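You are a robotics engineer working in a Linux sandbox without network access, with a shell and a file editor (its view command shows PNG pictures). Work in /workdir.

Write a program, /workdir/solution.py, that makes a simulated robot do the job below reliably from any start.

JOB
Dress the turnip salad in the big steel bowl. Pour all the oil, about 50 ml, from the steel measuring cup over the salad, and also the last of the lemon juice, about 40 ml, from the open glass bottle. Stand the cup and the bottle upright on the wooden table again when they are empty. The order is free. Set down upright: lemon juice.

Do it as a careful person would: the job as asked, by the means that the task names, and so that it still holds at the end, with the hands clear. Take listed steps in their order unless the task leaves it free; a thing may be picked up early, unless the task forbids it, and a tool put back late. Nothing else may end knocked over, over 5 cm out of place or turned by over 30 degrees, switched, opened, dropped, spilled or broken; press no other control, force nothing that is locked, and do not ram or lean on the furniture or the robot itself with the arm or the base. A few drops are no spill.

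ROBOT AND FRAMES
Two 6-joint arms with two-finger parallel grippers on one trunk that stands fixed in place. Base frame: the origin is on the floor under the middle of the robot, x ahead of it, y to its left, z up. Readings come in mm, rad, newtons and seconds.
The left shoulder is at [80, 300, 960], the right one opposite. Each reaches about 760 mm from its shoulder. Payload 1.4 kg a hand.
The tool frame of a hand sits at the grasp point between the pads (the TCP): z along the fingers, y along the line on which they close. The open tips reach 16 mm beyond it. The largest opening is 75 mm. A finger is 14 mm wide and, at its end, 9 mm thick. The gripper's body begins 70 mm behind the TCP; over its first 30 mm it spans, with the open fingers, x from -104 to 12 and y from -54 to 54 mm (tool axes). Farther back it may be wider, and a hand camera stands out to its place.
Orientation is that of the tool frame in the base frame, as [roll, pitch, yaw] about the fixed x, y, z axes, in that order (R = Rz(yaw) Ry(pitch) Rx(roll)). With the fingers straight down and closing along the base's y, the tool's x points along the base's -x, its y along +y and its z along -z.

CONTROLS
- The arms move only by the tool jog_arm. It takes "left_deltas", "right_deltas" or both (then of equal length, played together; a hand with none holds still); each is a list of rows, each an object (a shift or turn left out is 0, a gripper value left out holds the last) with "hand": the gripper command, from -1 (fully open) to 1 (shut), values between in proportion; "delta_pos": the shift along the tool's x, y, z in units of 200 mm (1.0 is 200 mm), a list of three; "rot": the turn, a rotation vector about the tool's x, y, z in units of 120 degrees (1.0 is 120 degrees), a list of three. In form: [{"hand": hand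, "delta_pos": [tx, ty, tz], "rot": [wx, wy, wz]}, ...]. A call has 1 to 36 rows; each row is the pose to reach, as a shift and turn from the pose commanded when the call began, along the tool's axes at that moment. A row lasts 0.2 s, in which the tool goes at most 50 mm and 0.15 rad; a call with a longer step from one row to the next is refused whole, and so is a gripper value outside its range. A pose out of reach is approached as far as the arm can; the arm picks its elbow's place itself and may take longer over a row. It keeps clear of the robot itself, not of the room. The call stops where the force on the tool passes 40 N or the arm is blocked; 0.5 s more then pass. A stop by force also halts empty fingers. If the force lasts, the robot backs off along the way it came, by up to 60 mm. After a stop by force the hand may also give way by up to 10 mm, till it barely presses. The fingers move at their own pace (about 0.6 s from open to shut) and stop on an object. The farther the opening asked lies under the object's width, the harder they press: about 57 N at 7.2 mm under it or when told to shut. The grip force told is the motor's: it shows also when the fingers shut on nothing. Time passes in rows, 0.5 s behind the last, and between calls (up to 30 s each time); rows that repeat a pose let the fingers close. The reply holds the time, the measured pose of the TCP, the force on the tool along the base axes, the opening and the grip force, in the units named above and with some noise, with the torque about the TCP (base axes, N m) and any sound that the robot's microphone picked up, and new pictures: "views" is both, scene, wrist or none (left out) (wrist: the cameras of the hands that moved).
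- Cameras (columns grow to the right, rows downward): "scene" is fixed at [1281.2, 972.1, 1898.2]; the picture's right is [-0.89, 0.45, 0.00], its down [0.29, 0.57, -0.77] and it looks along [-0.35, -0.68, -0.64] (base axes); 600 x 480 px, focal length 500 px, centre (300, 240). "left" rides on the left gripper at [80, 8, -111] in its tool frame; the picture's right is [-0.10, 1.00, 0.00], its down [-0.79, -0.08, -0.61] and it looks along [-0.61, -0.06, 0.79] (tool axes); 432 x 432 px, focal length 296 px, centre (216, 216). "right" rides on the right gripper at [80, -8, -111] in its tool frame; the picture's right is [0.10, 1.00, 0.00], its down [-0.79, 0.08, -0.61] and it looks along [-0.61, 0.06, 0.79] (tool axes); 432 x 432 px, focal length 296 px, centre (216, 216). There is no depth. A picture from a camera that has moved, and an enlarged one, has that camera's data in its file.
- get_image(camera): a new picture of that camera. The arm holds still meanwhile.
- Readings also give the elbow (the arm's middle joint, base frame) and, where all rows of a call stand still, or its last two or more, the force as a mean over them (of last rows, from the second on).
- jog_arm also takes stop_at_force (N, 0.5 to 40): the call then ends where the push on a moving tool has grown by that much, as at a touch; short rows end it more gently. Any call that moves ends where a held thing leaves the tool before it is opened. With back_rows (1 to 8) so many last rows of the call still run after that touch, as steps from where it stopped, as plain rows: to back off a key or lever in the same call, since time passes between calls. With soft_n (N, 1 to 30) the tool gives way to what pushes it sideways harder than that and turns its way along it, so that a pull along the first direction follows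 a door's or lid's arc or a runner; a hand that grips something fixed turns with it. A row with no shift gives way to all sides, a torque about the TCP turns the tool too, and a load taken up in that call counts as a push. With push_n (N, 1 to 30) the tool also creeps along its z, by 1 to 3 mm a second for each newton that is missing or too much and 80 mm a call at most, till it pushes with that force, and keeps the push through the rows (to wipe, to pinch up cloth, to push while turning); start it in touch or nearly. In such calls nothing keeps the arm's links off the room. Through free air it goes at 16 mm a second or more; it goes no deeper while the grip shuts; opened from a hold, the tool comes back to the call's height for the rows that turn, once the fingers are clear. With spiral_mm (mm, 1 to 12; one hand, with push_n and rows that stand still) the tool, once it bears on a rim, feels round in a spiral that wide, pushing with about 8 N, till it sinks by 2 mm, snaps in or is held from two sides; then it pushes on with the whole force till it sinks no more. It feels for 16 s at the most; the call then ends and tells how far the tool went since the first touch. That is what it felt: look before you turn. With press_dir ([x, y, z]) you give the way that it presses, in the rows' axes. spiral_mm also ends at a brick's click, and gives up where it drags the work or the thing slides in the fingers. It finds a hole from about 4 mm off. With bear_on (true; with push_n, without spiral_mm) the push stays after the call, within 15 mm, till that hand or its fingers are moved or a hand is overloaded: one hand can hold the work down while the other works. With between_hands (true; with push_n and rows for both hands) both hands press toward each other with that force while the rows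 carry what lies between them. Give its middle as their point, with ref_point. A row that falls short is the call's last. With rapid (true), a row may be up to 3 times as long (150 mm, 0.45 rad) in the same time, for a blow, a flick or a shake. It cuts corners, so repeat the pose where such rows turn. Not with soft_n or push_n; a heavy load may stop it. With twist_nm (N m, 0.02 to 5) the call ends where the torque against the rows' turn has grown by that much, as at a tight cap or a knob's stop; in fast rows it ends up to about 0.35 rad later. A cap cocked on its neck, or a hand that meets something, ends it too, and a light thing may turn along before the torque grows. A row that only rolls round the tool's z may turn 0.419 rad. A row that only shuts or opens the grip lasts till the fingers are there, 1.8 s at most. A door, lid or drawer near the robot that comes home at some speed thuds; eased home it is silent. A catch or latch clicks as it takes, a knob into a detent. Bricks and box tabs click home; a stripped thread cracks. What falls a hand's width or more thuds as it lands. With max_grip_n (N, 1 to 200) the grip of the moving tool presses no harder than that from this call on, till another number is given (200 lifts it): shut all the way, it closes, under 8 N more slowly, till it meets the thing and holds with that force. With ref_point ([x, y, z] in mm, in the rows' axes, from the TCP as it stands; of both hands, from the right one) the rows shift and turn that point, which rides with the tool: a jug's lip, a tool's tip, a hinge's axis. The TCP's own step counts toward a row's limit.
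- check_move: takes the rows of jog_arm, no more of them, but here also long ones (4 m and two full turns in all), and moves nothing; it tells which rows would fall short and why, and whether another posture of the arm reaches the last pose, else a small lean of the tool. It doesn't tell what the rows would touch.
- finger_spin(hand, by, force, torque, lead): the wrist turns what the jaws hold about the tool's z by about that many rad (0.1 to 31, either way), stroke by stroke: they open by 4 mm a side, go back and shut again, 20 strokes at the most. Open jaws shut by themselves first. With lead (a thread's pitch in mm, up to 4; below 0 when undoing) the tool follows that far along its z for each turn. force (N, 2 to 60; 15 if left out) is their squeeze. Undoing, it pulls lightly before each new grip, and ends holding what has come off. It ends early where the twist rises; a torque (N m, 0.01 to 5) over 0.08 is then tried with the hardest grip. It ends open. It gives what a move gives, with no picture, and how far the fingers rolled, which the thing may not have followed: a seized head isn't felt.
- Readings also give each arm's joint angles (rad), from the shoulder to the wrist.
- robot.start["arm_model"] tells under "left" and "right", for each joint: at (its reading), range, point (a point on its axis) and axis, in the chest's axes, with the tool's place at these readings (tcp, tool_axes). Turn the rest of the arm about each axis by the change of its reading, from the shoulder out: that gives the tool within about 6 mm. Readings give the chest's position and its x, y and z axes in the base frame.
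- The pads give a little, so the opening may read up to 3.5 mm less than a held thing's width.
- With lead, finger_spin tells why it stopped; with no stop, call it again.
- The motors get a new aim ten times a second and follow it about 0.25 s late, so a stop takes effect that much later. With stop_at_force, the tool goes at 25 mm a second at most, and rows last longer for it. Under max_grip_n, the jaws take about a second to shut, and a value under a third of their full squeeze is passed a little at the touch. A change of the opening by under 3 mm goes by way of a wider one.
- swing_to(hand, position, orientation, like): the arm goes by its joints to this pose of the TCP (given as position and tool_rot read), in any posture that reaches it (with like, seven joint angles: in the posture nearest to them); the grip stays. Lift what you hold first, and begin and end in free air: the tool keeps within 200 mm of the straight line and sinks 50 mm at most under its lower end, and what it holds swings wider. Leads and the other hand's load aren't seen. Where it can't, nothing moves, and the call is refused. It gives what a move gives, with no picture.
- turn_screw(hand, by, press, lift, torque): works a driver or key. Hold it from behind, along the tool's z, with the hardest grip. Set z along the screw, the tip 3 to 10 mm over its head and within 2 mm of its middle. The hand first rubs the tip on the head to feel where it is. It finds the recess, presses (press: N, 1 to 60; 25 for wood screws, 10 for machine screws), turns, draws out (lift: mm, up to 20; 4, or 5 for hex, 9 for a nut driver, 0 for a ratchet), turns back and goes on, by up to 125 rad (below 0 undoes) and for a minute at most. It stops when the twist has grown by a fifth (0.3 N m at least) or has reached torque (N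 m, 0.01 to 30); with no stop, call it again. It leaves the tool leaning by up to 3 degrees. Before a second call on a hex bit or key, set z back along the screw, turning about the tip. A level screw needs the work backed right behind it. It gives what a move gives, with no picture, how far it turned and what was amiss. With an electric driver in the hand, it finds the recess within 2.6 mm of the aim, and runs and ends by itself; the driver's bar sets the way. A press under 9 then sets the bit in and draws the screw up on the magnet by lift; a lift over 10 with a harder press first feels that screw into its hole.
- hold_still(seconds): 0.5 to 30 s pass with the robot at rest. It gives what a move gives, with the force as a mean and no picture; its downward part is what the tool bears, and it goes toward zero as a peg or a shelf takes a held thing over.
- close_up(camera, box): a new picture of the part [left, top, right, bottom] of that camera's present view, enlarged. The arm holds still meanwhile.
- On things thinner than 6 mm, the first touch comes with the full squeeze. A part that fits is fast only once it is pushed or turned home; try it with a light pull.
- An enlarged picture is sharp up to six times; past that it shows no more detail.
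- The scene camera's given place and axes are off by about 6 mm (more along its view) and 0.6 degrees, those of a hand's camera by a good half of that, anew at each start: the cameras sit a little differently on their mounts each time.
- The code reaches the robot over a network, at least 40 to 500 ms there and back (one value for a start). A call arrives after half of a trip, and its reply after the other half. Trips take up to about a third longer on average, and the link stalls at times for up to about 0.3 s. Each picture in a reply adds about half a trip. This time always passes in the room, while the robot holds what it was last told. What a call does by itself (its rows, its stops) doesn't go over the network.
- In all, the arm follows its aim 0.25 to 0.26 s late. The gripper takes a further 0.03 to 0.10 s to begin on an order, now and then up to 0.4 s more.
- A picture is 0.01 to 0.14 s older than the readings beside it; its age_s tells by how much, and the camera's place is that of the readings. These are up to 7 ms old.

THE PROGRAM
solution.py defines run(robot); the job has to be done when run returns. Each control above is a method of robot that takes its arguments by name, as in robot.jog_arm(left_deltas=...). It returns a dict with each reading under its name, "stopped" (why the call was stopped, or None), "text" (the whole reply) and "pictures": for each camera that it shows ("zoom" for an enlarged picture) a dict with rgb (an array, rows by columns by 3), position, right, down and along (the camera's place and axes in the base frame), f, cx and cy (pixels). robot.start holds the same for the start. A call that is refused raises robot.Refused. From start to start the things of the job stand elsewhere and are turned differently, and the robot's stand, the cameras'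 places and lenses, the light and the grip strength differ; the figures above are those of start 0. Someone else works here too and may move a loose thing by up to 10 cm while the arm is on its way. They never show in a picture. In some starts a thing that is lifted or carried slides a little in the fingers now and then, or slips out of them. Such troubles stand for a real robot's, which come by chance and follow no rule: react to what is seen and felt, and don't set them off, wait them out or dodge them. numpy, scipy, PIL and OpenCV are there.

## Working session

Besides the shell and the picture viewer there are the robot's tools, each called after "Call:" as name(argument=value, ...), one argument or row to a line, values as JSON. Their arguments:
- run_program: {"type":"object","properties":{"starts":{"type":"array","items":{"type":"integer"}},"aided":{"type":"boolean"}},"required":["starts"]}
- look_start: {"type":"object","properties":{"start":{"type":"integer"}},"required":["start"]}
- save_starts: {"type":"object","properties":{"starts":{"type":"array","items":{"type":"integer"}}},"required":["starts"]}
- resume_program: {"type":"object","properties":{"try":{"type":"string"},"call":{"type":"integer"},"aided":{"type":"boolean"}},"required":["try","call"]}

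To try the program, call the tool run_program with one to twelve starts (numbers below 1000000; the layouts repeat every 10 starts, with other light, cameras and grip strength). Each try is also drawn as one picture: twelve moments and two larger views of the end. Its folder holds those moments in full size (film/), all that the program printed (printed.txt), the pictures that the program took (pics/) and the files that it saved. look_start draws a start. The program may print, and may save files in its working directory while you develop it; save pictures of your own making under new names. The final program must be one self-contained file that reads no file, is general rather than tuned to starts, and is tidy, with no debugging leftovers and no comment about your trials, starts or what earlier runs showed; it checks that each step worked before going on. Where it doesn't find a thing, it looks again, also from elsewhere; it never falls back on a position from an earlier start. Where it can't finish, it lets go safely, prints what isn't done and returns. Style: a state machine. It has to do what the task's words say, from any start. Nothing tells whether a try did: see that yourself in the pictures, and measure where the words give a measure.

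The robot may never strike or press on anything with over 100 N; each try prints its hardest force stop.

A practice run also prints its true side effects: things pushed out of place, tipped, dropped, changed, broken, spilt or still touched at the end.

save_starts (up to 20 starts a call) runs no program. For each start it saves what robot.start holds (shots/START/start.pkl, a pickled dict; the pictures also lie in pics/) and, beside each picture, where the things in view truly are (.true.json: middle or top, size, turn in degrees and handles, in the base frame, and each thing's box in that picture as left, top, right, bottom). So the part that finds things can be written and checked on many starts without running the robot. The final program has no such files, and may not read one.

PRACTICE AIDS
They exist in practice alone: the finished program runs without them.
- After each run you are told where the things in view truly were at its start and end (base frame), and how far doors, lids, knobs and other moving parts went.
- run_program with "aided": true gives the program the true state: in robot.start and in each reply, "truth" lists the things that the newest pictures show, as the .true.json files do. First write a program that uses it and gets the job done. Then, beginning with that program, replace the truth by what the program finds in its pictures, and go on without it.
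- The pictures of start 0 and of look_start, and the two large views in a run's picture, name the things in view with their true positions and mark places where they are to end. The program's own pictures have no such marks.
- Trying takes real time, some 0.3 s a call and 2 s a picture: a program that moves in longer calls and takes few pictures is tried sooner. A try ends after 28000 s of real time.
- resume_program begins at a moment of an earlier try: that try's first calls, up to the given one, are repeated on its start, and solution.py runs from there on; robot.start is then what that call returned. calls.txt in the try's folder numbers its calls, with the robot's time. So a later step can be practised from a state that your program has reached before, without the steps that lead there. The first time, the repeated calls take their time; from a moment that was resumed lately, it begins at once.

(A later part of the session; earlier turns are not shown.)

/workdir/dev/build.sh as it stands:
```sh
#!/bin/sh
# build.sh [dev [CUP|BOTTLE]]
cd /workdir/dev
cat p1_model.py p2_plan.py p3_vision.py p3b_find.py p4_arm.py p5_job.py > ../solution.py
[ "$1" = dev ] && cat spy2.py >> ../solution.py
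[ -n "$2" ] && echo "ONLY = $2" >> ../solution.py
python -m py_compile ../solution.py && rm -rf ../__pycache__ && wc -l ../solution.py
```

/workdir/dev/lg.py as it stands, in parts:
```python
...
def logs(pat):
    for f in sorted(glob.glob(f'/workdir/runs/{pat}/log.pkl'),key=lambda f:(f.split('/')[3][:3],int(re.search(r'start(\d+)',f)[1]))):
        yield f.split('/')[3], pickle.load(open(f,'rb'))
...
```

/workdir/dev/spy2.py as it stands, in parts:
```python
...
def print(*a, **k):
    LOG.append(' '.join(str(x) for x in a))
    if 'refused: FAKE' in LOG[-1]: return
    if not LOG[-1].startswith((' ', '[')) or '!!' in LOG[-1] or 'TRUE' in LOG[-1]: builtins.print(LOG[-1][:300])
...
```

```bash
cd /workdir/dev; cat p1_model.py
```

```text
"""Dress the salad: pour the oil from the measuring cup and the lemon juice from the bottle.

The scene camera finds the bowl, the cup and the bottle. Each vessel is then taken by the nearer hand, guided by
that hand's camera, tipped empty over the bowl, stood down by touch and looked at again. The class Job at the end
of the file is the state machine that does this.

Lengths are in mm and angles in rad, in the robot's base frame. A pose is a pair (position, rotation), and a path
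is the same pair with a leading axis.
"""
from dataclasses import dataclass
from enum import Enum, auto
from functools import cached_property
from itertools import product

import cv2
import numpy as np
from scipy import ndimage, sparse
from scipy.sparse.csgraph import dijkstra
from scipy.spatial.transform import Rotation

rad = np.radians
UP = np.array([0.0, 0.0, 1.0])
ATTEMPTS = 4


def insist(robot, control, **arguments):
    """Call a control that moves nothing, and call it again if the controller refuses or breaks it off."""
    for _ in range(ATTEMPTS - 1):
        try:
            return getattr(robot, control)(**arguments)
        except robot.Refused as refusal:
            print(f'{control} was refused: {refusal}')
    return getattr(robot, control)(**arguments)


# ---------------------------------------------------------------- geometry

def turn(axis, angle):
    """Rotation matrices about the axis 'x', 'y' or 'z', for one angle or an array of them."""
    angle = np.asarray(angle, float)
    i = 'xyz'.index(axis)
    j, k = (i + 1) % 3, (i + 2) % 3
    R = np.zeros(angle.shape + (3, 3))
    R[..., i, i] = 1
    R[..., j, j] = R[..., k, k] = np.cos(angle)
    R[..., k, j] = np.sin(angle)
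    R[..., j, k] = -np.sin(angle)
    return R


def rotate(R, v):
    return (R @ np.asarray(v, float)[..., None])[..., 0]


def place(pose, points):
    """Points (n, 3) of a frame, as seen from outside it; the pose may be an array of poses."""
    return pose[0][..., None, :] + points @ np.swapaxes(pose[1], -1, -2)


def compose(a, b):
    return a[0] + rotate(a[1], b[0]), a[1] @ b[1]


def invert(pose):
    back = np.swapaxes(pose[1], -1, -2)
    return -rotate(back, pose[0]), back


def shifted(pose, by):
    return pose[0] + by, pose[1]


def unit(v):
    return v / np.maximum(np.linalg.norm(v, axis=-1, keepdims=True), 1e-9)


def circle(radius, z, n):
    a = np.arange(n) * 2 * np.pi / n
    return np.c_[radius * np.cos(a), radius * np.sin(a), np.full(n, float(z))]


def grid(*axes):
    return [a.ravel() for a in np.meshgrid(*axes, indexing='ij')]


def tilt_of(R):
    return np.arccos(np.clip(R[..., 2, 2], -1, 1))


def angle_between(Ra, Rb):
    return np.arccos(np.clip(((Ra * Rb).sum((-1, -2)) - 1) / 2, -1, 1))


def line(a, b, step=12.0, step_angle=0.06):
    """The poses on the straight way from a (left out) to b."""
    spin = Rotation.from_matrix(a[1].T @ b[1]).as_rotvec()
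    n = int(np.ceil(max(np.linalg.norm(b[0] - a[0]) / step, np.linalg.norm(spin) / step_angle, 1)))
    f = np.arange(1, n + 1)[:, None] / n
    return a[0] + f * (b[0] - a[0]), a[1] @ Rotation.from_rotvec(f * spin).as_matrix()


def join(*paths):
    return np.concatenate([p[0] for p in paths]), np.concatenate([p[1] for p in paths])


def through(*poses):
    return join(*[line(a, b) for a, b in zip(poses, poses[1:])])


def pick(path, index):
    return path[0][index], path[1][index]


def backward(path):
    return pick(path, slice(None, None, -1))


def lean_of(R):
    """The least rotation that takes the vertical to the frame's z."""
    return Rotation.from_rotvec(tilt_of(R) * unit(np.cross(UP, R[:, 2]))).as_matrix()


def ramp(value, low, high):
    return np.clip((value - low) / (high - low), 0, 1)


def best_apart(points, score, apart, count):
    """The indices of the points with the best scores, leaving out those close to a better one."""
    best, score = [], score.astype(float)
    while len(best) < count and np.isfinite(score.max()):
        best.append(np.argmax(score))
        score[np.linalg.norm(points - points[best[-1]], axis=1) < apart] = -np.inf
    return best


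# ---------------------------------------------------------------- the arms

UPPER_ARM, FOREARM, WRIST_LINK, FOREARM_BEND = 264.0, 252.3, 74.0, 0.240
SHOULDER_OFFSET = 20.0
WRIST_TO_TCP = np.array([44.0, 0.0, 166.3])
JOINT_LOW = np.array([-2.58, -1.536, 0.035, -1.536, -1.536, -2.059])
JOINT_HIGH = np.array([2.58, 2.059, 3.054, 1.536, 1.536, 2.059])
OPEN_WIDTH, SHUT_WIDTH = 75.0, 0.3


class ArmModel:
    """Kinematics and bulk of one arm. Joints: swing, shoulder, elbow, wrist pitch, wrist yaw, roll."""

    def __init__(self, side):
        self.side = side
        self.sign = 1.0 if side == 'left' else -1.0
        self.base = np.array([60.0, 300.0 * self.sign, 960.0])
        along = unit(np.array([-0.61, -0.06 * self.sign, 0.79]))
        right = unit(np.cross([-0.79, -0.08 * self.sign, -0.61], along))
        self.camera = np.array([80.0, 8.0 * self.sign, -111.0]), np.c_[right, np.cross(along, right), along]

    def joints(self, pose):
        """The joint angles at the poses, and how far they stay inside their limits (below 0: out of reach)."""
        wrist = pose[0] - pose[1] @ WRIST_TO_TCP - self.base
        swing = np.arctan2(wrist[..., 1], wrist[..., 0])
        M = turn('z', -swing) @ pose[1]
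        pitch = (np.arctan2(M[..., 0, 2], M[..., 2, 2]) + np.pi / 2) % (2 * np.pi) - np.pi / 2
        yaw = -np.arcsin(np.clip(M[..., 1, 2], -1, 1))
        roll = np.arctan2(M[..., 1, 0], M[..., 1, 1])
        out = np.hypot(wrist[..., 0], wrist[..., 1]) - SHOULDER_OFFSET - WRIST_LINK * np.sin(pitch)
        up = wrist[..., 2] - WRIST_LINK * np.cos(pitch)
        span = np.hypot(out, up)
        bend = np.arccos(np.clip((span ** 2 - UPPER_ARM ** 2 - FOREARM ** 2) / (2 * UPPER_ARM * FOREARM), -1, 1))
        shoulder = np.arctan2(out, up) - np.arctan2(FOREARM * np.sin(bend), UPPER_ARM + FOREARM * np.cos(bend))
        elbow = bend + FOREARM_BEND
        q = np.stack([swing, shoulder, elbow, pitch - shoulder - elbow, yaw, roll], -1)
        room = np.minimum(q - JOINT_LOW, JOINT_HIGH - q).min(-1)
        return q, np.minimum(room, (UPPER_ARM + FOREARM - span) / 150)

    def links(self, q):
        """The elbow, the forearm's end, the wrist's middle and the axes of the wrist link."""
        swing = turn('z', q[..., 0])
        shoulder = self.base + SHOULDER_OFFSET * swing[..., 0]
        elbow = shoulder + UPPER_ARM * (swing @ turn('y', q[..., 1]))[..., 2]
        end = elbow + FOREARM * (swing @ turn('y', q[..., 1] + q[..., 2] - FOREARM_BEND))[..., 2]
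        axes = swing @ turn('y', q[..., 1] + q[..., 2] + q[..., 3])
        return elbow, end, end + WRIST_LINK * axes[..., 2], axes

    def pose(self, q):
        _, _, wrist, axes = self.links(q)
        R = axes @ turn('x', q[..., 4]) @ turn('z', q[..., 5])
        return wrist + R @ WRIST_TO_TCP, R

    def hand_balls(self, opening):
        """Balls (x, y, z, radius) in the tool frame that fill the hand; the first six are the fingers' ends."""
        finger = [(0, 4, 10, 7), (-2, 6, -8, 9), (-6, 9, -28, 12), (-30, 8, -36, 10),
                  (-8, 17, -55, 15), (-45, 17, -55, 15), (-82, 12, -58, 12)]
        balls = [(x, s * (opening / 2 + y), z, r) for x, y, z, r in finger for s in (1, -1)]
        balls += [(x, y, -85, 16) for x in (-89, -46, -3) for y in (-39, 0, 39)]
        balls += [(-44, 0, -120, 33), (-44, 0, -160, 35), (20, 0, -115, 9), (50, 0, -113, 9),
                  (82, 8 * self.sign, -113, 20)]
        return np.array(balls, float)

    def balls(self, pose, opening):
        """Centres and radii of balls that fill the hand, the wrist and the forearm at the poses."""
        hand = self.hand_balls(opening)
        elbow, end, wrist, axes = self.links(self.joints(pose)[0])
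        arm = np.stack([wrist - 55 * axes[..., 0], end, (2 * end + elbow) / 3, (end + 2 * elbow) / 3], -2)
        return np.concatenate([place(pose, hand[:, :3]), arm], -2), np.r_[hand[:, 3], 45, 45, 35, 35]

    def in_view(self, local):
        """Whether points, given in the hand camera's frame, lie in its picture and clear of the open fingers."""
        depth = np.maximum(local[..., 2], 1.0)
        u, v = self.sign * local[..., 0] / depth, local[..., 1] / depth
        above = v < -0.14 - 0.05 * u + 0.85 * np.maximum(np.abs(u) - 0.33, 0)
        between = (np.abs(u - 0.015 - 0.06 * v) < 0.215 + 0.03 * v) & (v < 0.33)
        return (np.abs(u) < 0.72) & (v > -0.72) & (above | between) & (local[..., 2] > 20)

    def swing_path(self, a, b):
        """The way from pose a (left out) to pose b with all joints turning evenly."""
        qa, qb = self.joints(a)[0], self.joints(b)[0]
        n = int(np.ceil(np.abs(qb - qa).max() / 0.03)) + 1
        return self.pose(qa + np.arange(1, n + 1)[:, None] / n * (qb - qa))

    def aimed(self, position, pitch, yaw=0.0):
        """A pose with level jaws whose fingers point down (pitch 0) or are raised toward the heading yaw."""
        return np.asarray(position, float), turn('z', yaw) @ turn('y', np.pi - pitch)

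    def rest(self):
        return self.aimed([290.0, 330.0 * self.sign, 1150.0], rad(45))


# ---------------------------------------------------------------- the things

HANDLE_END, HANDLE_HALF_WIDTH, HANDLE_HEIGHT = 126.0, 9.5, 50.0
CUP_TAPER = rad(3)
CLUTTER_HEIGHT = 50.0
USUAL_TABLE_HEIGHT = 890.0


@dataclass(frozen=True, eq=False)
class Thing:
    """A thing's frame has the origin under its middle, z up and x along its handle."""
    name: str
    radius: float
    height: float


@dataclass(frozen=True, eq=False)
class Vessel(Thing):
    contents: str
    mouth_radius: float
    grip_point: np.ndarray
    slants: np.ndarray      # the fingers' angles from the vertical for grasping it, the firmest first
    held_width: tuple       # the least and the greatest opening of the gripper while it is held well
    pouring_width: float    # a pour that has begun goes on down to this opening
    slides: tuple           # narrower openings, and how far it has slid down in the fingers at each
    balls: np.ndarray       # (x, y, z, radius) of balls that fill it
    safe_tilt: float        # nothing runs out up to this tilt, with a wide margin
    flow_tilt: float        # from here on it may run
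    empty_tilt: float
    drain_seconds: float
    throw: float            # how far beyond the lip the stream lands


def with_radius(points, radius):
    return np.c_[points, np.full(len(points), float(radius))]


BOWL = Thing('salad bowl', 122.0, 126.0)
CUP = Vessel('measuring cup', 39.0, 52.0, contents='oil', mouth_radius=38.0,
             grip_point=np.array([0, 0, 50.0]), slants=rad([34, 40, 46, 52]),
             held_width=(3.7, 10.0), pouring_width=1.0, slides=((1.0, 3.7), (25, 15)),
             balls=np.r_[with_radius(circle(33, 46, 10), 7), with_radius(circle(30, 6, 10), 8),
                         [(85, 0, HANDLE_HEIGHT, 9), (117, 0, HANDLE_HEIGHT, 9)]],
             safe_tilt=rad(20), flow_tilt=rad(33), empty_tilt=rad(116), drain_seconds=6.0, throw=5.0)
BOTTLE = Vessel('bottle', 30.0, 188.0, contents='lemon juice', mouth_radius=11.0,
                grip_point=np.array([0, 0, 82.0]), slants=rad([65, 60, 70]),
                held_width=(55.0, 62.0), pouring_width=55.0, slides=((25, 35, 50, 57), (93, 70, 50, 33)),
                balls=np.r_[with_radius(circle(21, 8, 6), 10),
                            [(0, 0, z, r) for z, r in ((35, 31), (65, 31), (95, 31), (120, 29), (150, 20), (176, 16))]],
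                safe_tilt=rad(45), flow_tilt=rad(75), empty_tilt=rad(134), drain_seconds=4.0, throw=22.0)


def cylinder_distance(points, radius, height):
    side = np.linalg.norm(points[..., :2], axis=-1) - radius
    top = points[..., 2] - height
    return np.hypot(np.maximum(side, 0), np.maximum(top, 0)) + np.minimum(np.maximum(side, top), 0)


def handle_distance(points, radii):
    nearest = np.clip(points, [CUP.radius, -HANDLE_HALF_WIDTH, HANDLE_HEIGHT],
                      [HANDLE_END, HANDLE_HALF_WIDTH, HANDLE_HEIGHT])
    return np.linalg.norm(points - nearest, axis=-1) - radii


def gaps_to(thing, pose, centres, radii):
    """The gaps between balls and a standing thing."""
    local = (centres - pose[0]) @ pose[1]
    if thing is BOWL:
        width = np.interp(local[..., 2] + radii, [0, 50, 100], [88, 108, BOWL.radius])
        return cylinder_distance(local, width, BOWL.height) - radii
    if thing is BOTTLE:
        body, neck = cylinder_distance(local, BOTTLE.radius, 130), cylinder_distance(local, 17, BOTTLE.height)
        return np.minimum(body, neck) - radii
    return np.minimum(cylinder_distance(local, CUP.radius, CUP.height) - radii, handle_distance(local, radii))


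@dataclass
class Table:
    """The table's height, and the poses of the things known to stand on it."""
    height: float
    standing: dict

    @property
    def bowl(self):
        return self.standing[BOWL][0]

    @property
    def unknown_height(self):
        """How tall the things may be whose places are not known."""
        return max([CLUTTER_HEIGHT] + [thing.height for thing in (BOWL, CUP, BOTTLE) if thing not in self.standing])

    def spot(self, position):
        return np.r_[position[:2], self.height]

    def put(self, thing, pose):
        self.standing[thing] = self.spot(pose[0]), pose[1]

    def set_height(self, height):
        self.height = height
        for thing, pose in self.standing.items():
            self.put(thing, pose)

    def clearance(self, centres, radii, skip=None):
        """The least gap between the balls and a standing thing."""
        gap = np.full(centres.shape[:-2], 1000.0)
        for thing, pose in self.standing.items():
            if thing is not skip:
                gap = np.minimum(gap, gaps_to(thing, pose, centres, radii).min(-1))
        return gap

    def headroom(self, centres, radii):
        return (centres[..., 2] - radii - self.height).min(-1)
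```

```bash
cd /workdir/dev; cat p2_plan.py p4_arm.py
```

```text
# ---------------------------------------------------------------- planning

JOINT_ROOM = 0.07           # plans stay so far inside the joints' limits
RIM_GAP = 42.0              # the hand and its load stay so far above the bowl's rim
LIFT = 40.0                 # a vessel leaves the table and comes back to it straight, from this height
OFF_CENTRE = ((10, 0.0), (32, 1.5), (52, 4.0), (72, 12.0))  # how far short of the bowl's middle to pour, and the cost


@dataclass
class Grasp:
    """The tool's pose in the standing vessel's frame, and the vessel's pose in the tool frame once it is held."""
    tool: tuple
    hold: tuple
    approach: np.ndarray    # shifts from the grasp to the places from which the hand looks on its way in


@dataclass
class Pour:
    carry: tuple            # from the lifted vessel to above the bowl
    tip: tuple              # from there to the full tilt
    cost: float

    def tipping(self, hold, low, high):
        """The part of the tipping during which the vessel's tilt lies between two angles."""
        tilt = np.maximum.accumulate(tilt_of(self.tip[1] @ hold[1]))
        return pick(self.tip, slice(np.searchsorted(tilt, low), max(np.searchsorted(tilt, high), 1)))


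def loaded_balls(arm, path, vessel, hold):
    centres, radii = arm.balls(path, vessel.held_width[1])
    load = place(compose(path, hold), vessel.balls[:, :3])
    return np.concatenate([centres, load], -2), np.r_[radii, vessel.balls[:, 3]]


def cup_grasps(slant):
    """Pinches of the wall, well above the oil, with the fingers slanting along it; the handle is too thin to hold."""
    around, flip = grid(rad(np.arange(40, 321, 8)), [0, np.pi])
    wall = turn('z', around - np.pi / 2)
    R = wall @ turn('x', -CUP_TAPER) @ turn('z', flip) @ turn('y', np.pi - slant)
    position = rotate(wall, [0, CUP.radius - 3, CUP.height - 12]) + 2 * R[..., 2] * [1, 1, 0]
    return (position, R), np.tile(50 * UP, (len(R), 1, 1))


def bottle_grasps(slant):
    """Grasps round the body from all sides, with the fingers sloping down a little."""
    heading = turn('z', rad(np.arange(-180, 180, 6)))
    ahead = heading[..., 0]
    approach = np.stack([up * UP - back * ahead for back, up in ((155, 65), (115, 32), (80, 10), (50, 0))], 1)
    return (BOTTLE.grip_point + 0 * ahead, heading @ turn('y', np.pi - slant)), approach


def rate_grasps(arm, table, vessel, tool, approach):
    """A cost for each grasp's tight spots; infinite where it is out of reach or would touch something."""
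    stand = table.standing[vessel]
    at = compose(stand, tool)
    near = approach[:, -1]
    room, gap, own_gap, low = np.inf, np.inf, np.inf, np.inf
    for offset in (0 * near, near / 2, LIFT * UP + 0 * near, *np.swapaxes(approach, 0, 1)):
        pose = shifted(at, offset)
        centres, radii = arm.balls(pose, OPEN_WIDTH)
        room = np.minimum(room, arm.joints(pose)[1])
        gap = np.minimum(gap, table.clearance(centres, radii, skip=vessel))
        own_gap = np.minimum(own_gap, gaps_to(vessel, stand, centres, radii)[..., 14:].min(-1))
        if vessel is CUP:
            own_gap = np.minimum(own_gap, handle_distance((centres - stand[0]) @ stand[1], radii).min(-1))
        beyond = centres[..., 6:, 0] + radii[6:] > stand[0][0] + 60
        floor = table.height + np.where(beyond, CLUTTER_HEIGHT - 5, 20)
        low = np.minimum(low, (centres[..., 6:, 2] - radii[6:] - floor).min(-1))
    cost = (np.maximum(0.3 - room, 0) * 8 + np.maximum(40 - gap, 0) / 4 + np.maximum(20 - own_gap, 0) / 8
            + np.maximum(10 - low, 0) / 10 + np.abs(arm.joints(at)[0][..., 4]) * (3 if vessel is BOTTLE else 0.5))
    return np.where((room > JOINT_ROOM) & (gap > 8) & (own_gap > 6) & (low > 0), cost, np.inf)


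def plan_grasp(arm, table, vessel):
    """The grasp that is best for taking the vessel and for emptying it, if possible with reach to spare; or None."""
    for off_centre, slant in product((OFF_CENTRE[:2], OFF_CENTRE), vessel.slants):
        tool, approach = cup_grasps(slant) if vessel is CUP else bottle_grasps(slant)
        cost, options = rate_grasps(arm, table, vessel, tool, approach), []
        for _ in range(7):
            i = np.argmin(cost)
            if not np.isfinite(cost[i]) or len(options) == 3:
                break
            grasp = Grasp(pick(tool, i), invert(pick(tool, i)), approach[i])
            lifted = shifted(compose(table.standing[vessel], grasp.tool), LIFT * UP)
            pour = plan_pour(arm, table, vessel, grasp.hold, lifted, off_centre)
            if pour:
                options.append((cost[i] + pour.cost / 5, grasp))
            cost[angle_between(tool[1], tool[1][i]) < rad(20 if pour else 10)] = np.inf
        if options:
            return min(options, key=lambda option: option[0])[1]
    return None


def wrist_rotation(wrist):
    return turn('y', wrist[..., 0]) @ turn('x', wrist[..., 1]) @ turn('z', wrist[..., 2])


def neighbours(shape):
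    """All pairs of neighbouring nodes of a grid, as two arrays of flat indices."""
    nodes = np.stack(grid(*[np.arange(n) for n in shape]), -1)
    beside = nodes[:, None] + np.stack(grid(*[[-1, 0, 1]] * len(shape)), -1)
    inside = ((beside >= 0) & (beside < shape)).all(-1)
    return np.nonzero(inside)[0], np.ravel_multi_index(beside[inside].T, shape)


def smoothed(corners, n):
    """So many points along the line through the corners, rounded off, with its ends kept."""
    share = np.linspace(0, len(corners) - 1, n)
    points = np.stack([np.interp(share, np.arange(len(corners)), c) for c in corners.T], -1)
    padded = np.pad(points, ((15, 15), (0, 0)), 'reflect', reflect_type='odd')
    return ndimage.gaussian_filter1d(padded, 3.5, axis=0)[15:-15]


def pouring_poses(arm, table, vessel, hold, wrist, nearer):
    """Tool poses with the given wrist angles (pitch, yaw, roll) that put the vessel's lip over the bowl,
    nearer to the arm than its middle by so much, and as low as the bowl's rim and the table allow.
    Returns the poses and the lip's places."""
    M = wrist_rotation(wrist)
    axis = (M @ hold[1])[..., 2]
    downhill = axis * axis[..., 2:] - UP
    downhill = downhill / np.maximum(np.linalg.norm(downhill, axis=-1, keepdims=True), 0.6)
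    reach = M @ hold[0] + vessel.height * axis + vessel.mouth_radius * downhill
    # Until the flow may start, the lip can stay back toward the shoulder, which saves reach.
    early = vessel.flow_tilt - np.arccos(np.clip(axis[..., 2:], -1, 1))
    to = table.bowl[:2] - arm.base[:2]
    ahead = turn('z', np.arctan2(to[1], to[0]))
    back = np.maximum(np.interp(early, rad([-25, 0, 8, 25]), [0, 55, 75, 120]), nearer)
    back = back + nearer * ramp(early, 0, rad(18))
    to = to - back * unit(to) - vessel.throw * rotate(ahead, axis)[..., :2]
    aside = (M @ WRIST_TO_TCP + reach)[..., 1] / np.linalg.norm(to, axis=-1)
    swing = turn('z', np.arctan2(to[..., 1], to[..., 0]) - np.arcsin(np.clip(aside, -1, 1)))
    rim = table.height + BOWL.height + RIM_GAP
    lip = np.concatenate([arm.base[:2] + to, np.full_like(early, rim)], -1)
    pose = lip - rotate(swing, reach), swing @ M
    centres, radii = loaded_balls(arm, pose, vessel, hold)
    outside = np.linalg.norm(centres[..., :2] - table.bowl[:2], axis=-1) - BOWL.radius - radii
    floor = np.maximum(rim - 1.5 * np.maximum(outside - 25, 0), table.height + CLUTTER_HEIGHT + 20)
    rise = np.maximum((floor + radii - centres[..., 2]).max(-1), 0)[..., None] * UP
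    return shifted(pose, rise), lip + rise


def rate_pouring(arm, table, vessel, hold, pose, lip):
    """A cost for each pouring pose; infinite where it is out of reach, touches something or wets the hand."""
    room = arm.joints(pose)[1]
    gap = table.clearance(*loaded_balls(arm, pose, vessel, hold), skip=vessel)
    R = pose[1] @ hold[1]
    flowing = tilt_of(R) > vessel.flow_tilt
    centres, radii = arm.balls(pose, vessel.held_width[1])
    offset = centres - lip[..., None, :]
    offset[..., 2] = np.maximum(offset[..., 2], 0)
    dry = np.where(flowing, (np.linalg.norm(offset, axis=-1) - radii).min(-1), np.inf)
    over_handle = flowing & (vessel is CUP) & (-R[..., 2, 0] > 0.5 * np.hypot(R[..., 2, 0], R[..., 2, 1]))
    drop = np.where(flowing, lip[..., 2] - table.height - BOWL.height, 0)
    cost = drop / 25 + np.maximum(0.25 - room, 0) * 10 + np.maximum(50 - dry, 0) / 8
    return np.where((room > JOINT_ROOM) & (gap > 15) & (dry > 25) & ~over_handle, cost, np.inf)


def plan_carry(arm, table, vessel, hold, start, end):
    """A clear way for the held vessel between a place just above the table and a place above the bowl."""
    first, last = compose(start, hold), compose(end, hold)
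    inward = unit((arm.base - first[0]) * [1, 1, 0])
    away = unit((first[0] - table.bowl) * [1, 1, 0])
    rise = max(last[0][2] - first[0][2], 0)
    spin = Rotation.from_matrix(first[1].T @ last[1]).as_rotvec()
    start_gap = table.clearance(*loaded_balls(arm, start, vessel, hold), skip=vessel)
    best, best_cost = None, np.inf
    for turned, pull, push, extra in zip(*grid([0, 0.5, 1], [0, 60, 120], [0, 50], [0, 20])):
        via = (first[0] + (rise + extra) * UP + pull * inward + push * away,
               first[1] @ Rotation.from_rotvec(turned * spin).as_matrix())
        steps = [shifted(first, 0.4 * rise * UP)] if turned == 0 else []
        path = compose(through(first, *steps, via, last), invert(hold))
        centres, radii = loaded_balls(arm, path, vessel, hold)
        room, gap = arm.joints(path)[1].min(), table.clearance(centres, radii, skip=vessel).min()
        if room > JOINT_ROOM - 0.03 and gap > min(15, start_gap - 3) and table.headroom(centres, radii).min() > 15:
            cost = len(path[0]) / 20 + max(0.2 - room, 0) * 15 + max(30 - gap, 0) / 5 + turned + (pull + push) / 60
            if cost < best_cost:
                best, best_cost = path, cost
    return best


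def plan_pour(arm, table, vessel, hold, start, off_centre=OFF_CENTRE):
    """How to bring the held vessel from the tool pose start over the bowl and tip it empty, or None.
    The tipping is the cheapest way through a grid of wrist angles along which the tilt keeps growing."""
    axes = rad(np.arange(30, 181, 7.5)), rad(np.arange(-80, 81, 8)), rad(np.linspace(-112, 112, 23))
    wrist = np.stack(grid(*axes), -1)
    tilt = tilt_of(wrist_rotation(wrist) @ hold[1])
    cost, nearer = np.full(len(wrist), np.inf), np.zeros(len(wrist))
    for distance, penalty in off_centre:
        todo = np.flatnonzero((tilt < vessel.empty_tilt + rad(10)) & (cost > 3 + penalty))
        pose, lip = pouring_poses(arm, table, vessel, hold, wrist[todo], distance)
        ok = arm.joints(pose)[1] > JOINT_ROOM
        rated = rate_pouring(arm, table, vessel, hold, pick(pose, ok), lip[ok]) + penalty
        better = rated < cost[todo[ok]]
        cost[todo[ok][better]], nearer[todo[ok][better]] = rated[better], distance
    ends = np.flatnonzero(np.isfinite(cost) & (tilt > vessel.empty_tilt))
    starts = np.flatnonzero(np.isfinite(cost) & (tilt < vessel.safe_tilt))
    if not len(ends) or not len(starts):
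        return None
    a, b = neighbours([len(axis) for axis in axes])
    a, b = pick((a, b), np.isfinite(cost[a] + cost[b]) & (tilt[b] > tilt[a] + rad(1)))
    weight = np.linalg.norm(wrist[b] - wrist[a], axis=1) * (cost[a] + cost[b] + 2)
    graph = sparse.csr_matrix((weight, (b, a)), (len(wrist), len(wrist)))
    to_go, onward, _ = dijkstra(graph, indices=ends, min_only=True, return_predecessors=True)
    first = pouring_poses(arm, table, vessel, hold, wrist[starts], nearer[starts, None])[0]
    total = to_go[starts] + 2 * cost[starts] + 2 * angle_between(first[1], start[1]) + 12 * tilt[starts]
    for i in best_apart(wrist[starts], -total, rad(18), 6):
        nodes = [starts[i]]
        while onward[nodes[-1]] >= 0:
            nodes.append(onward[nodes[-1]])
        way = smoothed(np.c_[wrist[nodes], ndimage.maximum_filter1d(nearer[nodes], 3)], 60)
        tip = pouring_poses(arm, table, vessel, hold, way[:, :3], way[:, 3:])[0]
        tip[0][:, 2] = ndimage.uniform_filter1d(ndimage.maximum_filter1d(tip[0][:, 2], 5), 5, mode='nearest')
        if arm.joints(tip)[1].min() < JOINT_ROOM / 2:
            continue
        if table.clearance(*loaded_balls(arm, tip, vessel, hold), skip=vessel).min() < 12:
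            continue
        carry = plan_carry(arm, table, vessel, hold, start, pick(tip, 0))
        if carry is not None:
            return Pour(carry, tip, total[i])
    return None


def plan_travel(arm, table, start, end):
    """A way for the open hand that keeps as clear of the table and of each thing as its ends allow, or None."""
    def gaps(path):
        centres, radii = arm.balls(path, OPEN_WIDTH)
        things = [gaps_to(thing, pose, centres, radii).min() for thing, pose in table.standing.items()]
        return np.array(things + [table.headroom(centres, radii).min() - table.unknown_height])

    raised = [np.array([0, -lean, -fold, lean + fold, 0, 0]) for lean, fold in ((0.25, 0), (0.3, 0.25), (0.6, 0))]
    qa, qb = arm.joints(start)[0], arm.joints(end)[0]
    vias = [[]] + [[q + lift] for lift in raised for q in (qb, qa, (qa + qb) / 2)]
    vias += [[qa + lift, qb + lift] for lift in raised]
    paths = []
    for via in vias:
        poses = [start] + [arm.pose(np.clip(q, JOINT_LOW + 0.12, JOINT_HIGH - 0.12)) for q in via] + [end]
        paths.append(join(*[arm.swing_path(a, b) for a, b in zip(poses, poses[1:])]))
    for wanted in (80, 50, 25):
        need = np.minimum(np.minimum(gaps(start), gaps(end)) - 3, wanted)
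        for path in paths:
            if (gaps(path) > need).all():
                return path
    return None


def plan_overview(arm, table, points, aside=0.0):
    """A pose well clear of everything from which the hand's camera shows the points, or None.
    It looks from the side of the shoulder, turned by aside."""
    middle = points.mean(0)
    distance, slope, veer, nod = grid(np.arange(200, 481, 35), rad(np.arange(15, 71, 5)), rad(np.arange(-45, 46, 15)),
                                      rad([14, 19, 24]))
    heading = turn('z', np.arctan2(*(middle - arm.base)[1::-1]) + aside + veer)
    eye = middle - distance[:, None] * (heading @ turn('y', slope))[..., 0]
    R = heading @ turn('y', np.pi / 2 + slope + nod)
    poses = eye - R @ arm.camera[0], R
    local = place(invert(compose(poses, arm.camera)), points)
    centres, radii = arm.balls(poses, OPEN_WIDTH)
    room = arm.joints(poses)[1]
    # The hand's true aim is off by some degrees, so the points should stay in view with the camera nodding.
    seen = np.mean([arm.in_view(local @ turn('x', error)).mean(-1) for error in rad([-6, 0, 6])], axis=0)
    gap, headroom = table.clearance(centres, radii), table.headroom(centres, radii)
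    cost = (16 * (1 - seen) + distance / 100 + np.maximum(0.2 - room, 0) * 8 + np.abs(veer) - 3 * slope
            + ramp(gap, 130, 70) * 2)
    usable = (room > JOINT_ROOM) & (gap > 70) & (headroom > table.unknown_height + 50) & (seen > 0.4)
    return pick(poses, np.argmin(np.where(usable, cost, np.inf))) if usable.any() else None


def plan_return(arm, table, vessel, hold, home, start):
    """The tool's pose for standing the vessel on a free place at or beside its old one, and the way to just
    above there; or None."""
    aside = np.array([0, np.sign(home[0][1] - table.bowl[1]), 0])
    for distance in (0, 25, 50, 75, 100):
        spot = shifted(home, distance * aside)
        if table.clearance(*arm.balls(spot, OPEN_WIDTH), skip=vessel) < 2:
            continue
        if table.clearance(*loaded_balls(arm, spot, vessel, hold), skip=vessel) < 5:
            continue
        above = shifted(spot, LIFT * UP)
        path = plan_carry(arm, table, vessel, hold, above, start)
        if path is not None:
            return spot, join(backward(path), line(pick(path, 0), above))
    return None


# ---------------------------------------------------------------- driving an arm

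ROW_SECONDS, MAX_ROWS = 0.2, 36
MAX_GIVE = 0.2


class Arm(ArmModel):
    """One arm of the robot. Its joints give under load, so it tells apart the pose that is wanted (goal),
    the pose that was commanded to get there (aim) and the pose that is read (measured)."""

    def __init__(self, robot, side):
        super().__init__(side)
        self.robot = robot
        self.read(robot.start)
        self.aim = self.goal = self.measured
        self.blocked = False        # whether the last call was stopped by what the arm met

    def read(self, reply):
        self.measured = (np.array(reply[self.side + '_position'], float),
                         Rotation.from_euler('xyz', reply[self.side + '_tool_rot']).as_matrix())
        self.opening = reply[self.side + '_gripper_width']

    def give(self, pose):
        """By how much each joint's command lies beyond the pose."""
        return np.clip(self.joints(self.aim)[0] - self.joints(pose)[0], -MAX_GIVE, MAX_GIVE)

    def deltas(self, rows, hand):
        """The poses as rows for jog_arm, with steps put in where they lie too far apart."""
        poses = [self.aim] + [pick(rows, i) for i in range(len(rows[0]))]
        shift, spin = compose(invert(self.aim), join(*[line(a, b, 48.0, 0.145) for a, b in zip(poses, poses[1:])]))
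        spin = Rotation.from_matrix(spin).as_rotvec()
        deltas = [{'delta_pos': (s / 200).tolist(), 'rot': (w / rad(120)).tolist()} for s, w in zip(shift, spin)]
        return deltas if hand is None else [dict(row, hand=hand) for row in deltas]

    def jog(self, rows, hand=None):
        """Go through the poses in one call; tells whether it ran to its end. A refused call may have moved the arm,
        so the command is then worked out anew from the readings, and the rest of the rows is sent again."""
        give = self.give(self.measured)
        for _ in range(ATTEMPTS):
            try:
                reply = self.robot.jog_arm(**{self.side + '_deltas': self.deltas(rows, hand)})
                break
            except self.robot.Refused as refusal:
                print(f'A move of the {self.side} arm was refused: {refusal}')
            self.read(insist(self.robot, 'hold_still', seconds=0.5))
            self.aim = self.pose(self.joints(self.measured)[0] + give)
            apart = np.linalg.norm(rows[0] - self.aim[0], axis=1) + 200 * angle_between(rows[1], self.aim[1])
            rows = pick(rows, slice(np.argmin(apart), None))
        else:
            self.goal, self.blocked = self.measured, False
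            return False
        self.read(reply)
        self.blocked = bool(reply['stopped'])
        if not reply['stopped'] and 'out of reach' not in reply['text']:
            self.aim = pick(rows, -1)
            return True
        self.goal = self.measured
        self.aim = self.goal if 'now the measured one' in reply['text'] else self.pose(self.joints(self.goal)[0] + give)
        return False

    def follow(self, path, speed=160.0, spin=0.55, rows_per_call=MAX_ROWS - 6, adapt=True, as_long_as=None):
        """Go smoothly along the path at speed (mm/s) and spin (rad/s) at most; tells whether it got to the end.
        With adapt, each call makes up for the give that the joints showed at the end of the last one.
        The test as_long_as is made after each call."""
        p, R = np.vstack([self.goal[0], path[0]]), np.concatenate([self.goal[1][None], path[1]])
        seconds = np.maximum(np.linalg.norm(np.diff(p, axis=0), axis=1) / speed, angle_between(R[:-1], R[1:]) / spin)
        clock = np.r_[0, np.cumsum(seconds + 1e-6)]
        calls = int(np.ceil(clock[-1] / (ROW_SECONDS * (rows_per_call - 2))))
        n = int(np.ceil(clock[-1] / calls / ROW_SECONDS)) + 2
        pace = np.minimum(np.minimum(np.arange(1, n + 1), np.arange(n, 0, -1)) / 3, 1)
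        for call in range(calls):
            index = np.interp((call + np.cumsum(pace) / pace.sum()) / calls * clock[-1], clock, np.arange(len(clock)))
            i = np.minimum(index.astype(int), len(p) - 2)
            f = (index - i)[:, None]
            step = Rotation.from_matrix(np.swapaxes(R[i], 1, 2) @ R[i + 1]).as_rotvec()
            rows = p[i] + f * (p[i + 1] - p[i]), R[i] @ Rotation.from_rotvec(f * step).as_matrix()
            give = self.give(self.goal)
            if adapt:
                blend = np.minimum(np.arange(1, n + 1) / min(n, 5), 1)[:, None]
                give = give + blend * (self.give(self.measured) - give)
            q = np.clip(self.joints(rows)[0] + give, JOINT_LOW + 0.015, JOINT_HIGH - 0.015)
            q[:, 2] = np.maximum(q[:, 2], FOREARM_BEND + 0.1)
            if not self.jog(self.pose(q)):
                return False
            self.goal = pick(rows, -1)
            if as_long_as and not as_long_as():
                return False
        return True

    def go(self, pose, **options):
        return self.follow(line(self.goal, pose), **options)

    def miss(self):
        return np.linalg.norm(self.goal[0] - self.measured[0])

    def on_track(self):
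        return self.miss() < 35

    def settle(self, within=1.5, as_long_as=None):
        """Take out what sag and friction leave between the tool and its goal."""
        for _ in range(4):
            if self.miss() < within or not self.go(self.goal, as_long_as=as_long_as):
                break
        return self.miss() < within + 5

    def lower_to_touch(self, lowest):
        """Go down in short steps until the tool stays behind; tells whether it did so above the given height."""
        lag = max(self.measured[0][2] - self.goal[0][2], 0)
        for _ in range(int(self.goal[0][2] - lowest) // 5 + 4):
            self.go(shifted(self.goal, -5 * UP), adapt=False)
            if self.blocked or self.measured[0][2] - self.goal[0][2] > lag + 11:
                return True
            if self.measured[0][2] < lowest:
                break
        return False

    def relax(self, give):
        """Stay where the tool is, with the command only so far beyond it as an empty hand needs."""
        self.goal = self.measured
        self.jog(line(self.aim, self.pose(self.joints(self.goal)[0] + give), 6.0))

    def grip(self, shut):
        self.jog(pick(line(self.aim, self.aim), [0] * 4), hand=1.0 if shut else -1.0)
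```

```bash
cd /workdir/dev; cat spy2.py lg.py t_show.py; ls ../runs; nproc; free -g
```

```text
# ======== development logging (not part of the final program)
import pickle, time, traceback
np.set_printoptions(precision=1, suppress=True, linewidth=220)
NAMES = {BOWL: 'steel salad bowl', CUP: 'measuring cup', BOTTLE: 'lemon juice bottle'}
def true_stand(T, thing):
    t = T[NAMES[thing]]; p = np.array(t['centre'], float); R = turn('z', rad(t['yaw'])) if thing is CUP else np.eye(3)
    if thing is CUP: p = p - 43.5 * R[:, 0]
    p[2] -= thing.height / 2
    return p, R
class Spy:
    def __init__(s, robot):
        s.r = robot; s.start = robot.start; s.Refused = robot.Refused; s.n = 0; s.clock = 0; s.state = ''; s.job = None; s.pics = []; s.moves = []
        s.truth = {t['name']: t for t in robot.start.get('truth', [])}
        s.dice = np.random.RandomState(int(robot.start['pictures']['scene']['rgb'].sum()) % 2 ** 31)
    def call(s, name, kw):
        r = getattr(s.r, name)(**kw)
        if name == 'jog_arm':
            key = next(iter(kw)); a = next(a for a in s.job.arms if key.startswith(a.side)); row = kw[key][-1]
            a.true_aim = compose(getattr(a, 'true_aim', a.aim), (200 * np.array(row.get('delta_pos', [0, 0, 0])), Rotation.from_rotvec(rad(120) * np.array(row.get('rot', [0, 0, 0.0]))).as_matrix()))
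            if 'now the measured one' in r['text']: a.true_aim = np.array(r[a.side + '_position']), Rotation.from_euler('xyz', r[a.side + '_tool_rot']).as_matrix()
        return r
    def __getattr__(s, name):
        def f(**kw):
            if BREAK and s.state and s.dice.rand() < BREAK * (1 if name == 'jog_arm' else 0.2):
                if name == 'jog_arm':
                    key = next(iter(kw)); rows = kw[key]; k = s.dice.randint(len(rows) + 1); a = next(a for a in s.job.arms if key.startswith(a.side))
                    if not hasattr(a, 'true_aim'): a.true_aim = a.aim
                    r = s.call('jog_arm', {key: rows[:k] or [{}]})
                    m = np.array(r[a.side + '_position']), Rotation.from_euler('xyz', r[a.side + '_tool_rot']).as_matrix()
                    sh, sp = compose(invert(a.true_aim), line(a.true_aim, m, 40, 0.12))
                    s.call('jog_arm', {key: [{'delta_pos': (x / 200).tolist(), 'rot': (w / rad(120)).tolist()} for x, w in zip(sh, Rotation.from_matrix(sp).as_rotvec())]})
                raise s.Refused('FAKE ' + s.state)
            return g(**kw)
        def g(**kw):
            r = s.call(name, kw); s.n += 1; s.clock = r.get('clock', s.clock); j = s.job
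            new = {t['name']: t for t in r.get('truth', [])} if r.get('pictures') else {}
            for k, t in new.items():
                if k in s.truth and k in NAMES.values() and np.linalg.norm(np.subtract(t['centre'], s.truth[k]['centre'])) > 4 and not (
                        j.chore and k == NAMES[j.vessel] and s.state in ('LIFT', 'CARRY', 'POUR', 'CARRY_BACK', 'SET_DOWN')):
                    print('      TRUE MOVE', k, np.subtract(t['centre'], s.truth[k]['centre']), 'tilt', t.get('tilt'))
            s.truth.update(new)
            for cam, p in r.get('pictures', {}).items():
                a = next((a for a in j.arms if a.side == kw.get('camera')), None)
                s.pics.append(dict(n=s.n, tag=s.state, pic=p, cam=kw.get('camera'), zoom=cam == 'zoom', side=a and a.side, tool=j.arm and j.arm.measured, vessel=j.chore and j.vessel.name,
                                   truth=dict(s.truth), grasp=j.grasp and (j.grasp.tool, j.grasp.hold), pours=j.chore and j.chore.pours, standing={t.name: p for t, p in j.table.standing.items()}))
            if name == 'jog_arm':
                side = 'left' if 'left_deltas' in kw else 'right'; a = next(a for a in j.arms if a.side == side)
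                s.moves.append(dict(n=s.n, tag=s.state, side=side, aim=a.aim, goal=a.goal, kw=kw, reply={k: v for k, v in r.items() if k not in ('pictures', 'truth')}))
                extra = [l for l in r['text'].split('\n') if not l.startswith(('left_', 'right_', 'chest', 'clock', 'left joints', 'right joints', 'stops so far'))]
                if extra or r['stopped']: print('   !!', s.n, r['stopped'], extra)
            return r
        return f
def held_report(job, tag):
    spy, arm, v = job.robot, job.arm, job.vessel
    if not spy.truth: return
    o = compose(arm.measured, job.grasp.hold)
    whole = View(spy.start['pictures']['scene']); state = spy.state; spy.state = state if state in ('LIFT', 'CARRY', 'POUR', 'CARRY_BACK', 'SET_DOWN') else 'LIFT'
    job.eyes.enlarged(whole, None, o[0] + o[1][:, 2] * v.height / 2 + circle(190, 0, 8)); spy.pics[-1]['tag'] = 'dbg ' + tag
    if tag in HELD_PICS: job.eyes.whole(arm); spy.pics[-1]['tag'] = 'held ' + tag
    spy.state = state
    t = spy.truth[NAMES[v]]; mid = place(o, np.array([[43.5, 0, 26]] if v is CUP else [[0, 0, 94]]))[0]; d = np.array(t['centre']) - mid
    lip = place(o, circle(v.mouth_radius, v.height, 36)); lip = lip[np.argmin(lip[:, 2])] + d; b = true_stand(spy.truth, BOWL)[0]
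    low = np.min(gaps_to(BOWL, (b, np.eye(3)), place(o, v.balls[:, :3]) + d, v.balls[:, 3]))
    print('      [%d] %-8s' % (spy.n, tag), 'miss', arm.measured[0] - arm.goal[0], 'sag', arm.measured[0] - arm.aim[0], 'w', arm.opening, 'tilt goal %.0f read %.0f true %s' % (
        np.degrees(tilt_of(arm.goal[1] @ job.grasp.hold[1])), np.degrees(tilt_of(o[1])), t['tilt']), 'true-read', d, 'lip-bowl', lip - b - 126 * UP, 'gap %.0f' % low)
import builtins
LOG = []
def print(*a, **k):
    LOG.append(' '.join(str(x) for x in a))
    if 'refused: FAKE' in LOG[-1]: return
    if not LOG[-1].startswith((' ', '[')) or '!!' in LOG[-1] or 'TRUE' in LOG[-1]: builtins.print(LOG[-1][:300])
HELD_PICS = ()
REPORT = ('GRIP', 'CARRY', 'SET_DOWN')
ONLY = None
FAKE = None
BREAK = 0
KEEP = lambda p: p['tag'] != 'SURVEY' or p.get('found')
def fake(job, thing):
    rs = np.random.RandomState(int(job.robot.start['pictures']['scene']['rgb'].sum() + job.robot.n) % 2 ** 31); p, R = job.table.standing[thing]
    for _ in range(100):
        a = rs.uniform(0, 2 * np.pi); d = rs.uniform(25, 100) * np.array([np.cos(a), np.sin(a), 0])
        if all(np.linalg.norm(p - d - o[0]) > t.radius + thing.radius + 35 for t, o in job.table.standing.items() if t is not thing) and 450 < (p - d)[0] < 630: break
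    job.table.put(thing, (p - d, R)); print('FAKE move of', thing.name, d)
def instrument():
    watch0, refutes0 = Job.watch_bowl, Sighting.refutes
    def watch(self):
        before = self.table.bowl.copy(); out = watch0(self); extra = ''
        if SPY.state == 'APPROACH':
            way_in = shifted(self.home, np.r_[self.grasp.approach, [0 * UP]]); extra = 'gap %.0f' % self.table.clearance(*self.arm.balls(way_in, OPEN_WIDTH), skip=self.vessel).min()
        print('      glance', SPY.state, 'moved %.1f' % np.linalg.norm(self.table.bowl - before), extra)
        if FAKE and 'bowl' in FAKE and SPY.state == 'CARRY':
            self.chore.faked = getattr(self.chore, 'faked', 0) + 1
            if self.chore.faked == 2:
                before = self.table.bowl.copy(); fake(self, BOWL); self.bowl_from_afar.apparent = shifted(self.bowl_from_afar.apparent, self.table.bowl - before)
        return out
    def refutes(self, thing, earlier):
        look, pose = LOOKS[thing], shifted(earlier.apparent, self.view.pose[0] - earlier.view.pose[0])
        print('      refute new %.2f old %.2f' % (self.score, look.score(self.view, pick(pose, None), look.fine(look.spread(self.view, pose[0])))[0]))
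        return refutes0(self, thing, earlier)
    Job.watch_bowl, Sighting.refutes = watch, refutes
    for st in State:
        if st is State.DONE: continue
        def wrap(f, st=st):
            def g(self):
                self.robot.state = st.name; t = time.process_time(); print('[%d] %.0fs %s' % (self.robot.n, self.robot.clock, st.name))
                if FAKE and st.name == 'APPROACH' and not self.chore.setbacks and 'vessel' in FAKE: fake(self, self.vessel)
                out = f(self)
                if st.name in REPORT: held_report(self, st.name.lower())
                return out
            return g
        setattr(Job, st.name.lower(), wrap(getattr(Job, st.name.lower())))
    find0, track0, follow0, go0, relax0 = Eyes.find, Appearance.track, Arm.follow, Arm.go, Arm.relax
    def find(self, thing, near, reach, arm=None):
        s = find0(self, thing, near, reach, arm); T = self.robot.truth; msg = 'none'
        if s:
            sc = LOOKS[thing].score(s.view, (s.apparent[0][None], s.apparent[1][None]), max(0.7, LOOKS[thing].spread(s.view, s.apparent[0]) / 4))[0]
            self.robot.pics[-1]['found'] = (thing.name, s.apparent)
            msg = '%s score %.2f lean %.1f' % (s.stand[0], sc, np.degrees(tilt_of(s.apparent[1])))
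            if arm and thing is not BOWL: msg += ' liquid %.3f' % LOOKS[thing].liquid(s.view, s.apparent)
            if NAMES[thing] in T: ts = true_stand(T, thing); msg += ' err %s yaw %.0f' % (s.stand[0] - ts[0], np.degrees(angle_between(ts[1], s.stand[1])))
        print('      [%d] find' % self.robot.n, thing.name, arm.side if arm else 'scene', msg)
        return s
    def track(self, view, guess, slack):
        p, s = track0(self, view, guess, slack); g = self.grip_point[None]; SPY.pics[-1]['found'] = ('track', p)
        print('      [%d] track %.2f' % (SPY.n, s), 'off', (place(p, g) - place(guess, g))[0], 'lean', np.degrees(Rotation.from_matrix(lean_of(p[1])).as_rotvec()[:2]), 'miss %.1f' % SPY.job.arm.miss())
        return p, s
    def follow(self, path, *a, **kw):
        if SPY.state == 'POUR' and a[1] < 0.3 and SPY.truth:
            for part in np.array_split(np.arange(len(path[0])), 3):
                if not follow0(self, pick(path, part), *a, **kw): return False
                held_report(SPY.job, 'flow')
            return True
        return follow0(self, path, *a, **kw)
    def go(self, pose, **kw):
        ok = go0(self, pose, **kw)
        if SPY.state == 'SET_DOWN': print('        down: goal %.1f measured %.1f' % (self.goal[0][2] - SPY.job.home[0][2], self.measured[0][2] - SPY.job.home[0][2]), (self.measured[0] - self.goal[0])[:2])
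        return ok
    Eyes.find, Appearance.track, Arm.follow, Arm.go = find, track, follow, go
def run(robot):
    global SPY
    SPY = Spy(robot); instrument(); SPY.job = Job(SPY)
    if ONLY: SPY.job.waiting = SPY.job.chores = [c for c in SPY.job.chores if c.vessel is ONLY]
    try: SPY.job.run()
    except Exception: traceback.print_exc(file=__import__('sys').stdout)
    print('end', SPY.n, SPY.clock, *(['breaks', sum('refused: FAKE' in l for l in LOG), 'aim error', [round(float(np.linalg.norm(a.true_aim[0] - a.aim[0]))) for a in SPY.job.arms]] if BREAK else []))
    open('log.txt', 'w').write('\n'.join(LOG) + '\n')
    pickle.dump(dict(pics=[p for p in SPY.pics if KEEP(p)], moves=SPY.moves), open('log.pkl', 'wb'))
import sys,pickle,glob,re
sys.path.insert(0,'/workdir/dev')
from mont import mont
def logs(pat):
    for f in sorted(glob.glob(f'/workdir/runs/{pat}/log.pkl'),key=lambda f:(f.split('/')[3][:3],int(re.search(r'start(\d+)',f)[1]))):
        yield f.split('/')[3], pickle.load(open(f,'rb'))
if __name__=='__main__':
    # lg.py 'pattern,pattern' 'python filter on d' cols scale
    ims=[];lab=[]
    for pat in sys.argv[1].split(','):
        for name,L in logs(pat):
            for d in L['pics']:
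                if eval(sys.argv[2],{},dict(d,t=d['tag'],v=(d['vessel'] or '')[:1])): ims.append(d['pic']['rgb']); lab.append(f"{name[:3]}/{name[9:]} {d['n']} {d['tag']}")
    print(len(ims)); mont(ims[:48],'/workdir/v/a.png',int(sys.argv[3]),float(sys.argv[4]),lab)
import sys,pickle,numpy as np,cv2
sys.path.insert(0,'/workdir'); sys.dont_write_bytecode=True
from lg import *
from solution import View,LOOKS,BOWL,place
ims=[];lab=[]
for arg in sys.argv[1:]:
  pat,ns=arg.split(':'); ns=eval(ns+',')
  for name,L in logs(pat):
    for d in L['pics']:
        if d['n'] in ns:
            v=View(d['pic']); im=d['pic']['rgb'].copy()
            if d.get('found') and d['found'][0]=='salad bowl':
                for q in v.project(place(d['found'][1],LOOKS[BOWL].circle[0])): cv2.circle(im,tuple(int(x) for x in q),2,(255,0,0),-1)
            ims.append(cv2.resize(im,(432,432*im.shape[0]//im.shape[1]))); lab.append(f"{name[9:]} {d['n']} {d['tag']}")
mont(ims,'/workdir/v/a.png',4,0.85,lab)
002_start1
003_start0
004_start19
005_start9
006_start0
006_start1
006_start10
006_start11
006_start12
006_start2
006_start3
006_start4
006_start5
006_start6
006_start7
006_start8
007_start0
007_start9
008_start9
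009_start0
009_start1
009_start2
009_start3
009_start4
009_start5
009_start6
009_start7
009_start8
010_start6
011_start0
011_start2
011_start6
012_start20
012_start21
012_start22
012_start23
012_start24
012_start25
012_start26
012_start27
012_start28
012_start29
013_start24
013_start25
013_start27
013_start29
013_start30
013_start31
013_start32
013_start33
013_start36
013_start38
014_start40
014_start41
014_start42
014_start43
014_start44
014_start45
014_start46
014_start47
015_start50
015_start51
015_start52
015_start53
015_start54
015_start55
015_start56
015_start57
015_start58
015_start59
016_start1003
016_start142850
016_start25017
016_start310459
016_start404041
016_start513365
016_start68236
016_start7207
016_start777772
016_start830001
016_start90214
016_start999998
017_start118903
017_start199938
017_start271831
017_start310459
017_start38415
017_start46120
017_start481169
017_start560786
017_start655362
017_start724097
017_start90214
017_start902744
018_start118903
018_start60
018_start61
018_start62
018_start65
018_start67
018_start69
018_start902744
2
               total        used        free      shared  buff/cache   available
Mem:               3           0           3           0           0           3
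Swap:              0           0           0
```

```bash
cd /workdir/dev; mkdir -p old/v19; cp p*.py spy2.py old/v19/; ./build.sh; ls -la ../runs/*/log.pkl | awk '{print $5, $9}' | column -c 200; cat > mk_bowl.py <<'E'
import sys,pickle,numpy as np
from lg import *
out=[]
for name,L in logs('*'):
    P=L['pics']
    for i,d in enumerate(P):
        if d.get('found') and d['found'][0]=='salad bowl':
            e=dict(run=name,n=d['n'],tag=d['tag'],pic=d['pic'],side=d['side'],tool=d['tool'],found=d['found'][1],near=d.get('standing',{}).get('salad bowl'),layout=int(name[9:])%10)
            if d['side']:
                j=i
                while j>=0 and P[j]['zoom']: j-=1
                e['whole']=P[j]['pic']
                out.append(e)
            elif d['tag'] in('SURVEY',): out.append(e)
pickle.dump(out,open('bowls.pkl','wb'))
print(len(out),sum(1 for e in out if e['side']))
E
python mk_bowl.py; ls -la bowls.pkl
```

```text
1546 ../solution.pybash: column: command not found
Traceback (most recent call last):
  File "/workdir/dev/mk_bowl.py", line 5, in <module>
    P=L['pics']
      ~^^^^^^^^
TypeError: list indices must be integers or slices, not str
ls: cannot access 'bowls.pkl': No such file or directory
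```

```bash
cd /workdir/dev; ls -la ../runs/*/log.pkl | awk '{printf "%d %s; ", $5/1e6, substr($9,9,16)}'; sed -i "s/    P=L\['pics'\]/    if not isinstance(L,dict): continue\n    P=L['pics']/" mk_bowl.py; python mk_bowl.py; ls -la bowls.pkl
```

```text
7 003_start0/log.p; 10 004_start19/log.; 34 005_start9/log.p; 0 007_start0/log.p; 0 007_start9/log.p; 30 011_start0/log.p; 28 011_start2/log.p; 30 011_start6/log.p; 70 016_start1003/lo; 58 016_start142850/; 60 016_start25017/l; 93 016_start310459/; 60 016_start404041/; 61 016_start513365/; 61 016_start68236/l; 59 016_start7207/lo; 61 016_start777772/; 62 016_start830001/; 69 016_start90214/l; 62 016_start999998/; 88 017_start118903/; 46 017_start199938/; 45 017_start271831/; 45 017_start310459/; 45 017_start38415/l; 47 017_start46120/l; 46 017_start481169/; 59 017_start560786/; 46 017_start655362/; 46 017_start724097/; 46 017_start90214/l; 80 017_start902744/; 51 018_start118903/; 59 018_start60/log.; 50 018_start61/log.; 50 018_start62/log.; 51 018_start65/log.; 51 018_start67/log.; 64 018_start69/log.; 70 018_start902744/; 120 70
-rw-r--r-- 1 agent agent 121705038 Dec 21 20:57 bowls.pkl
```

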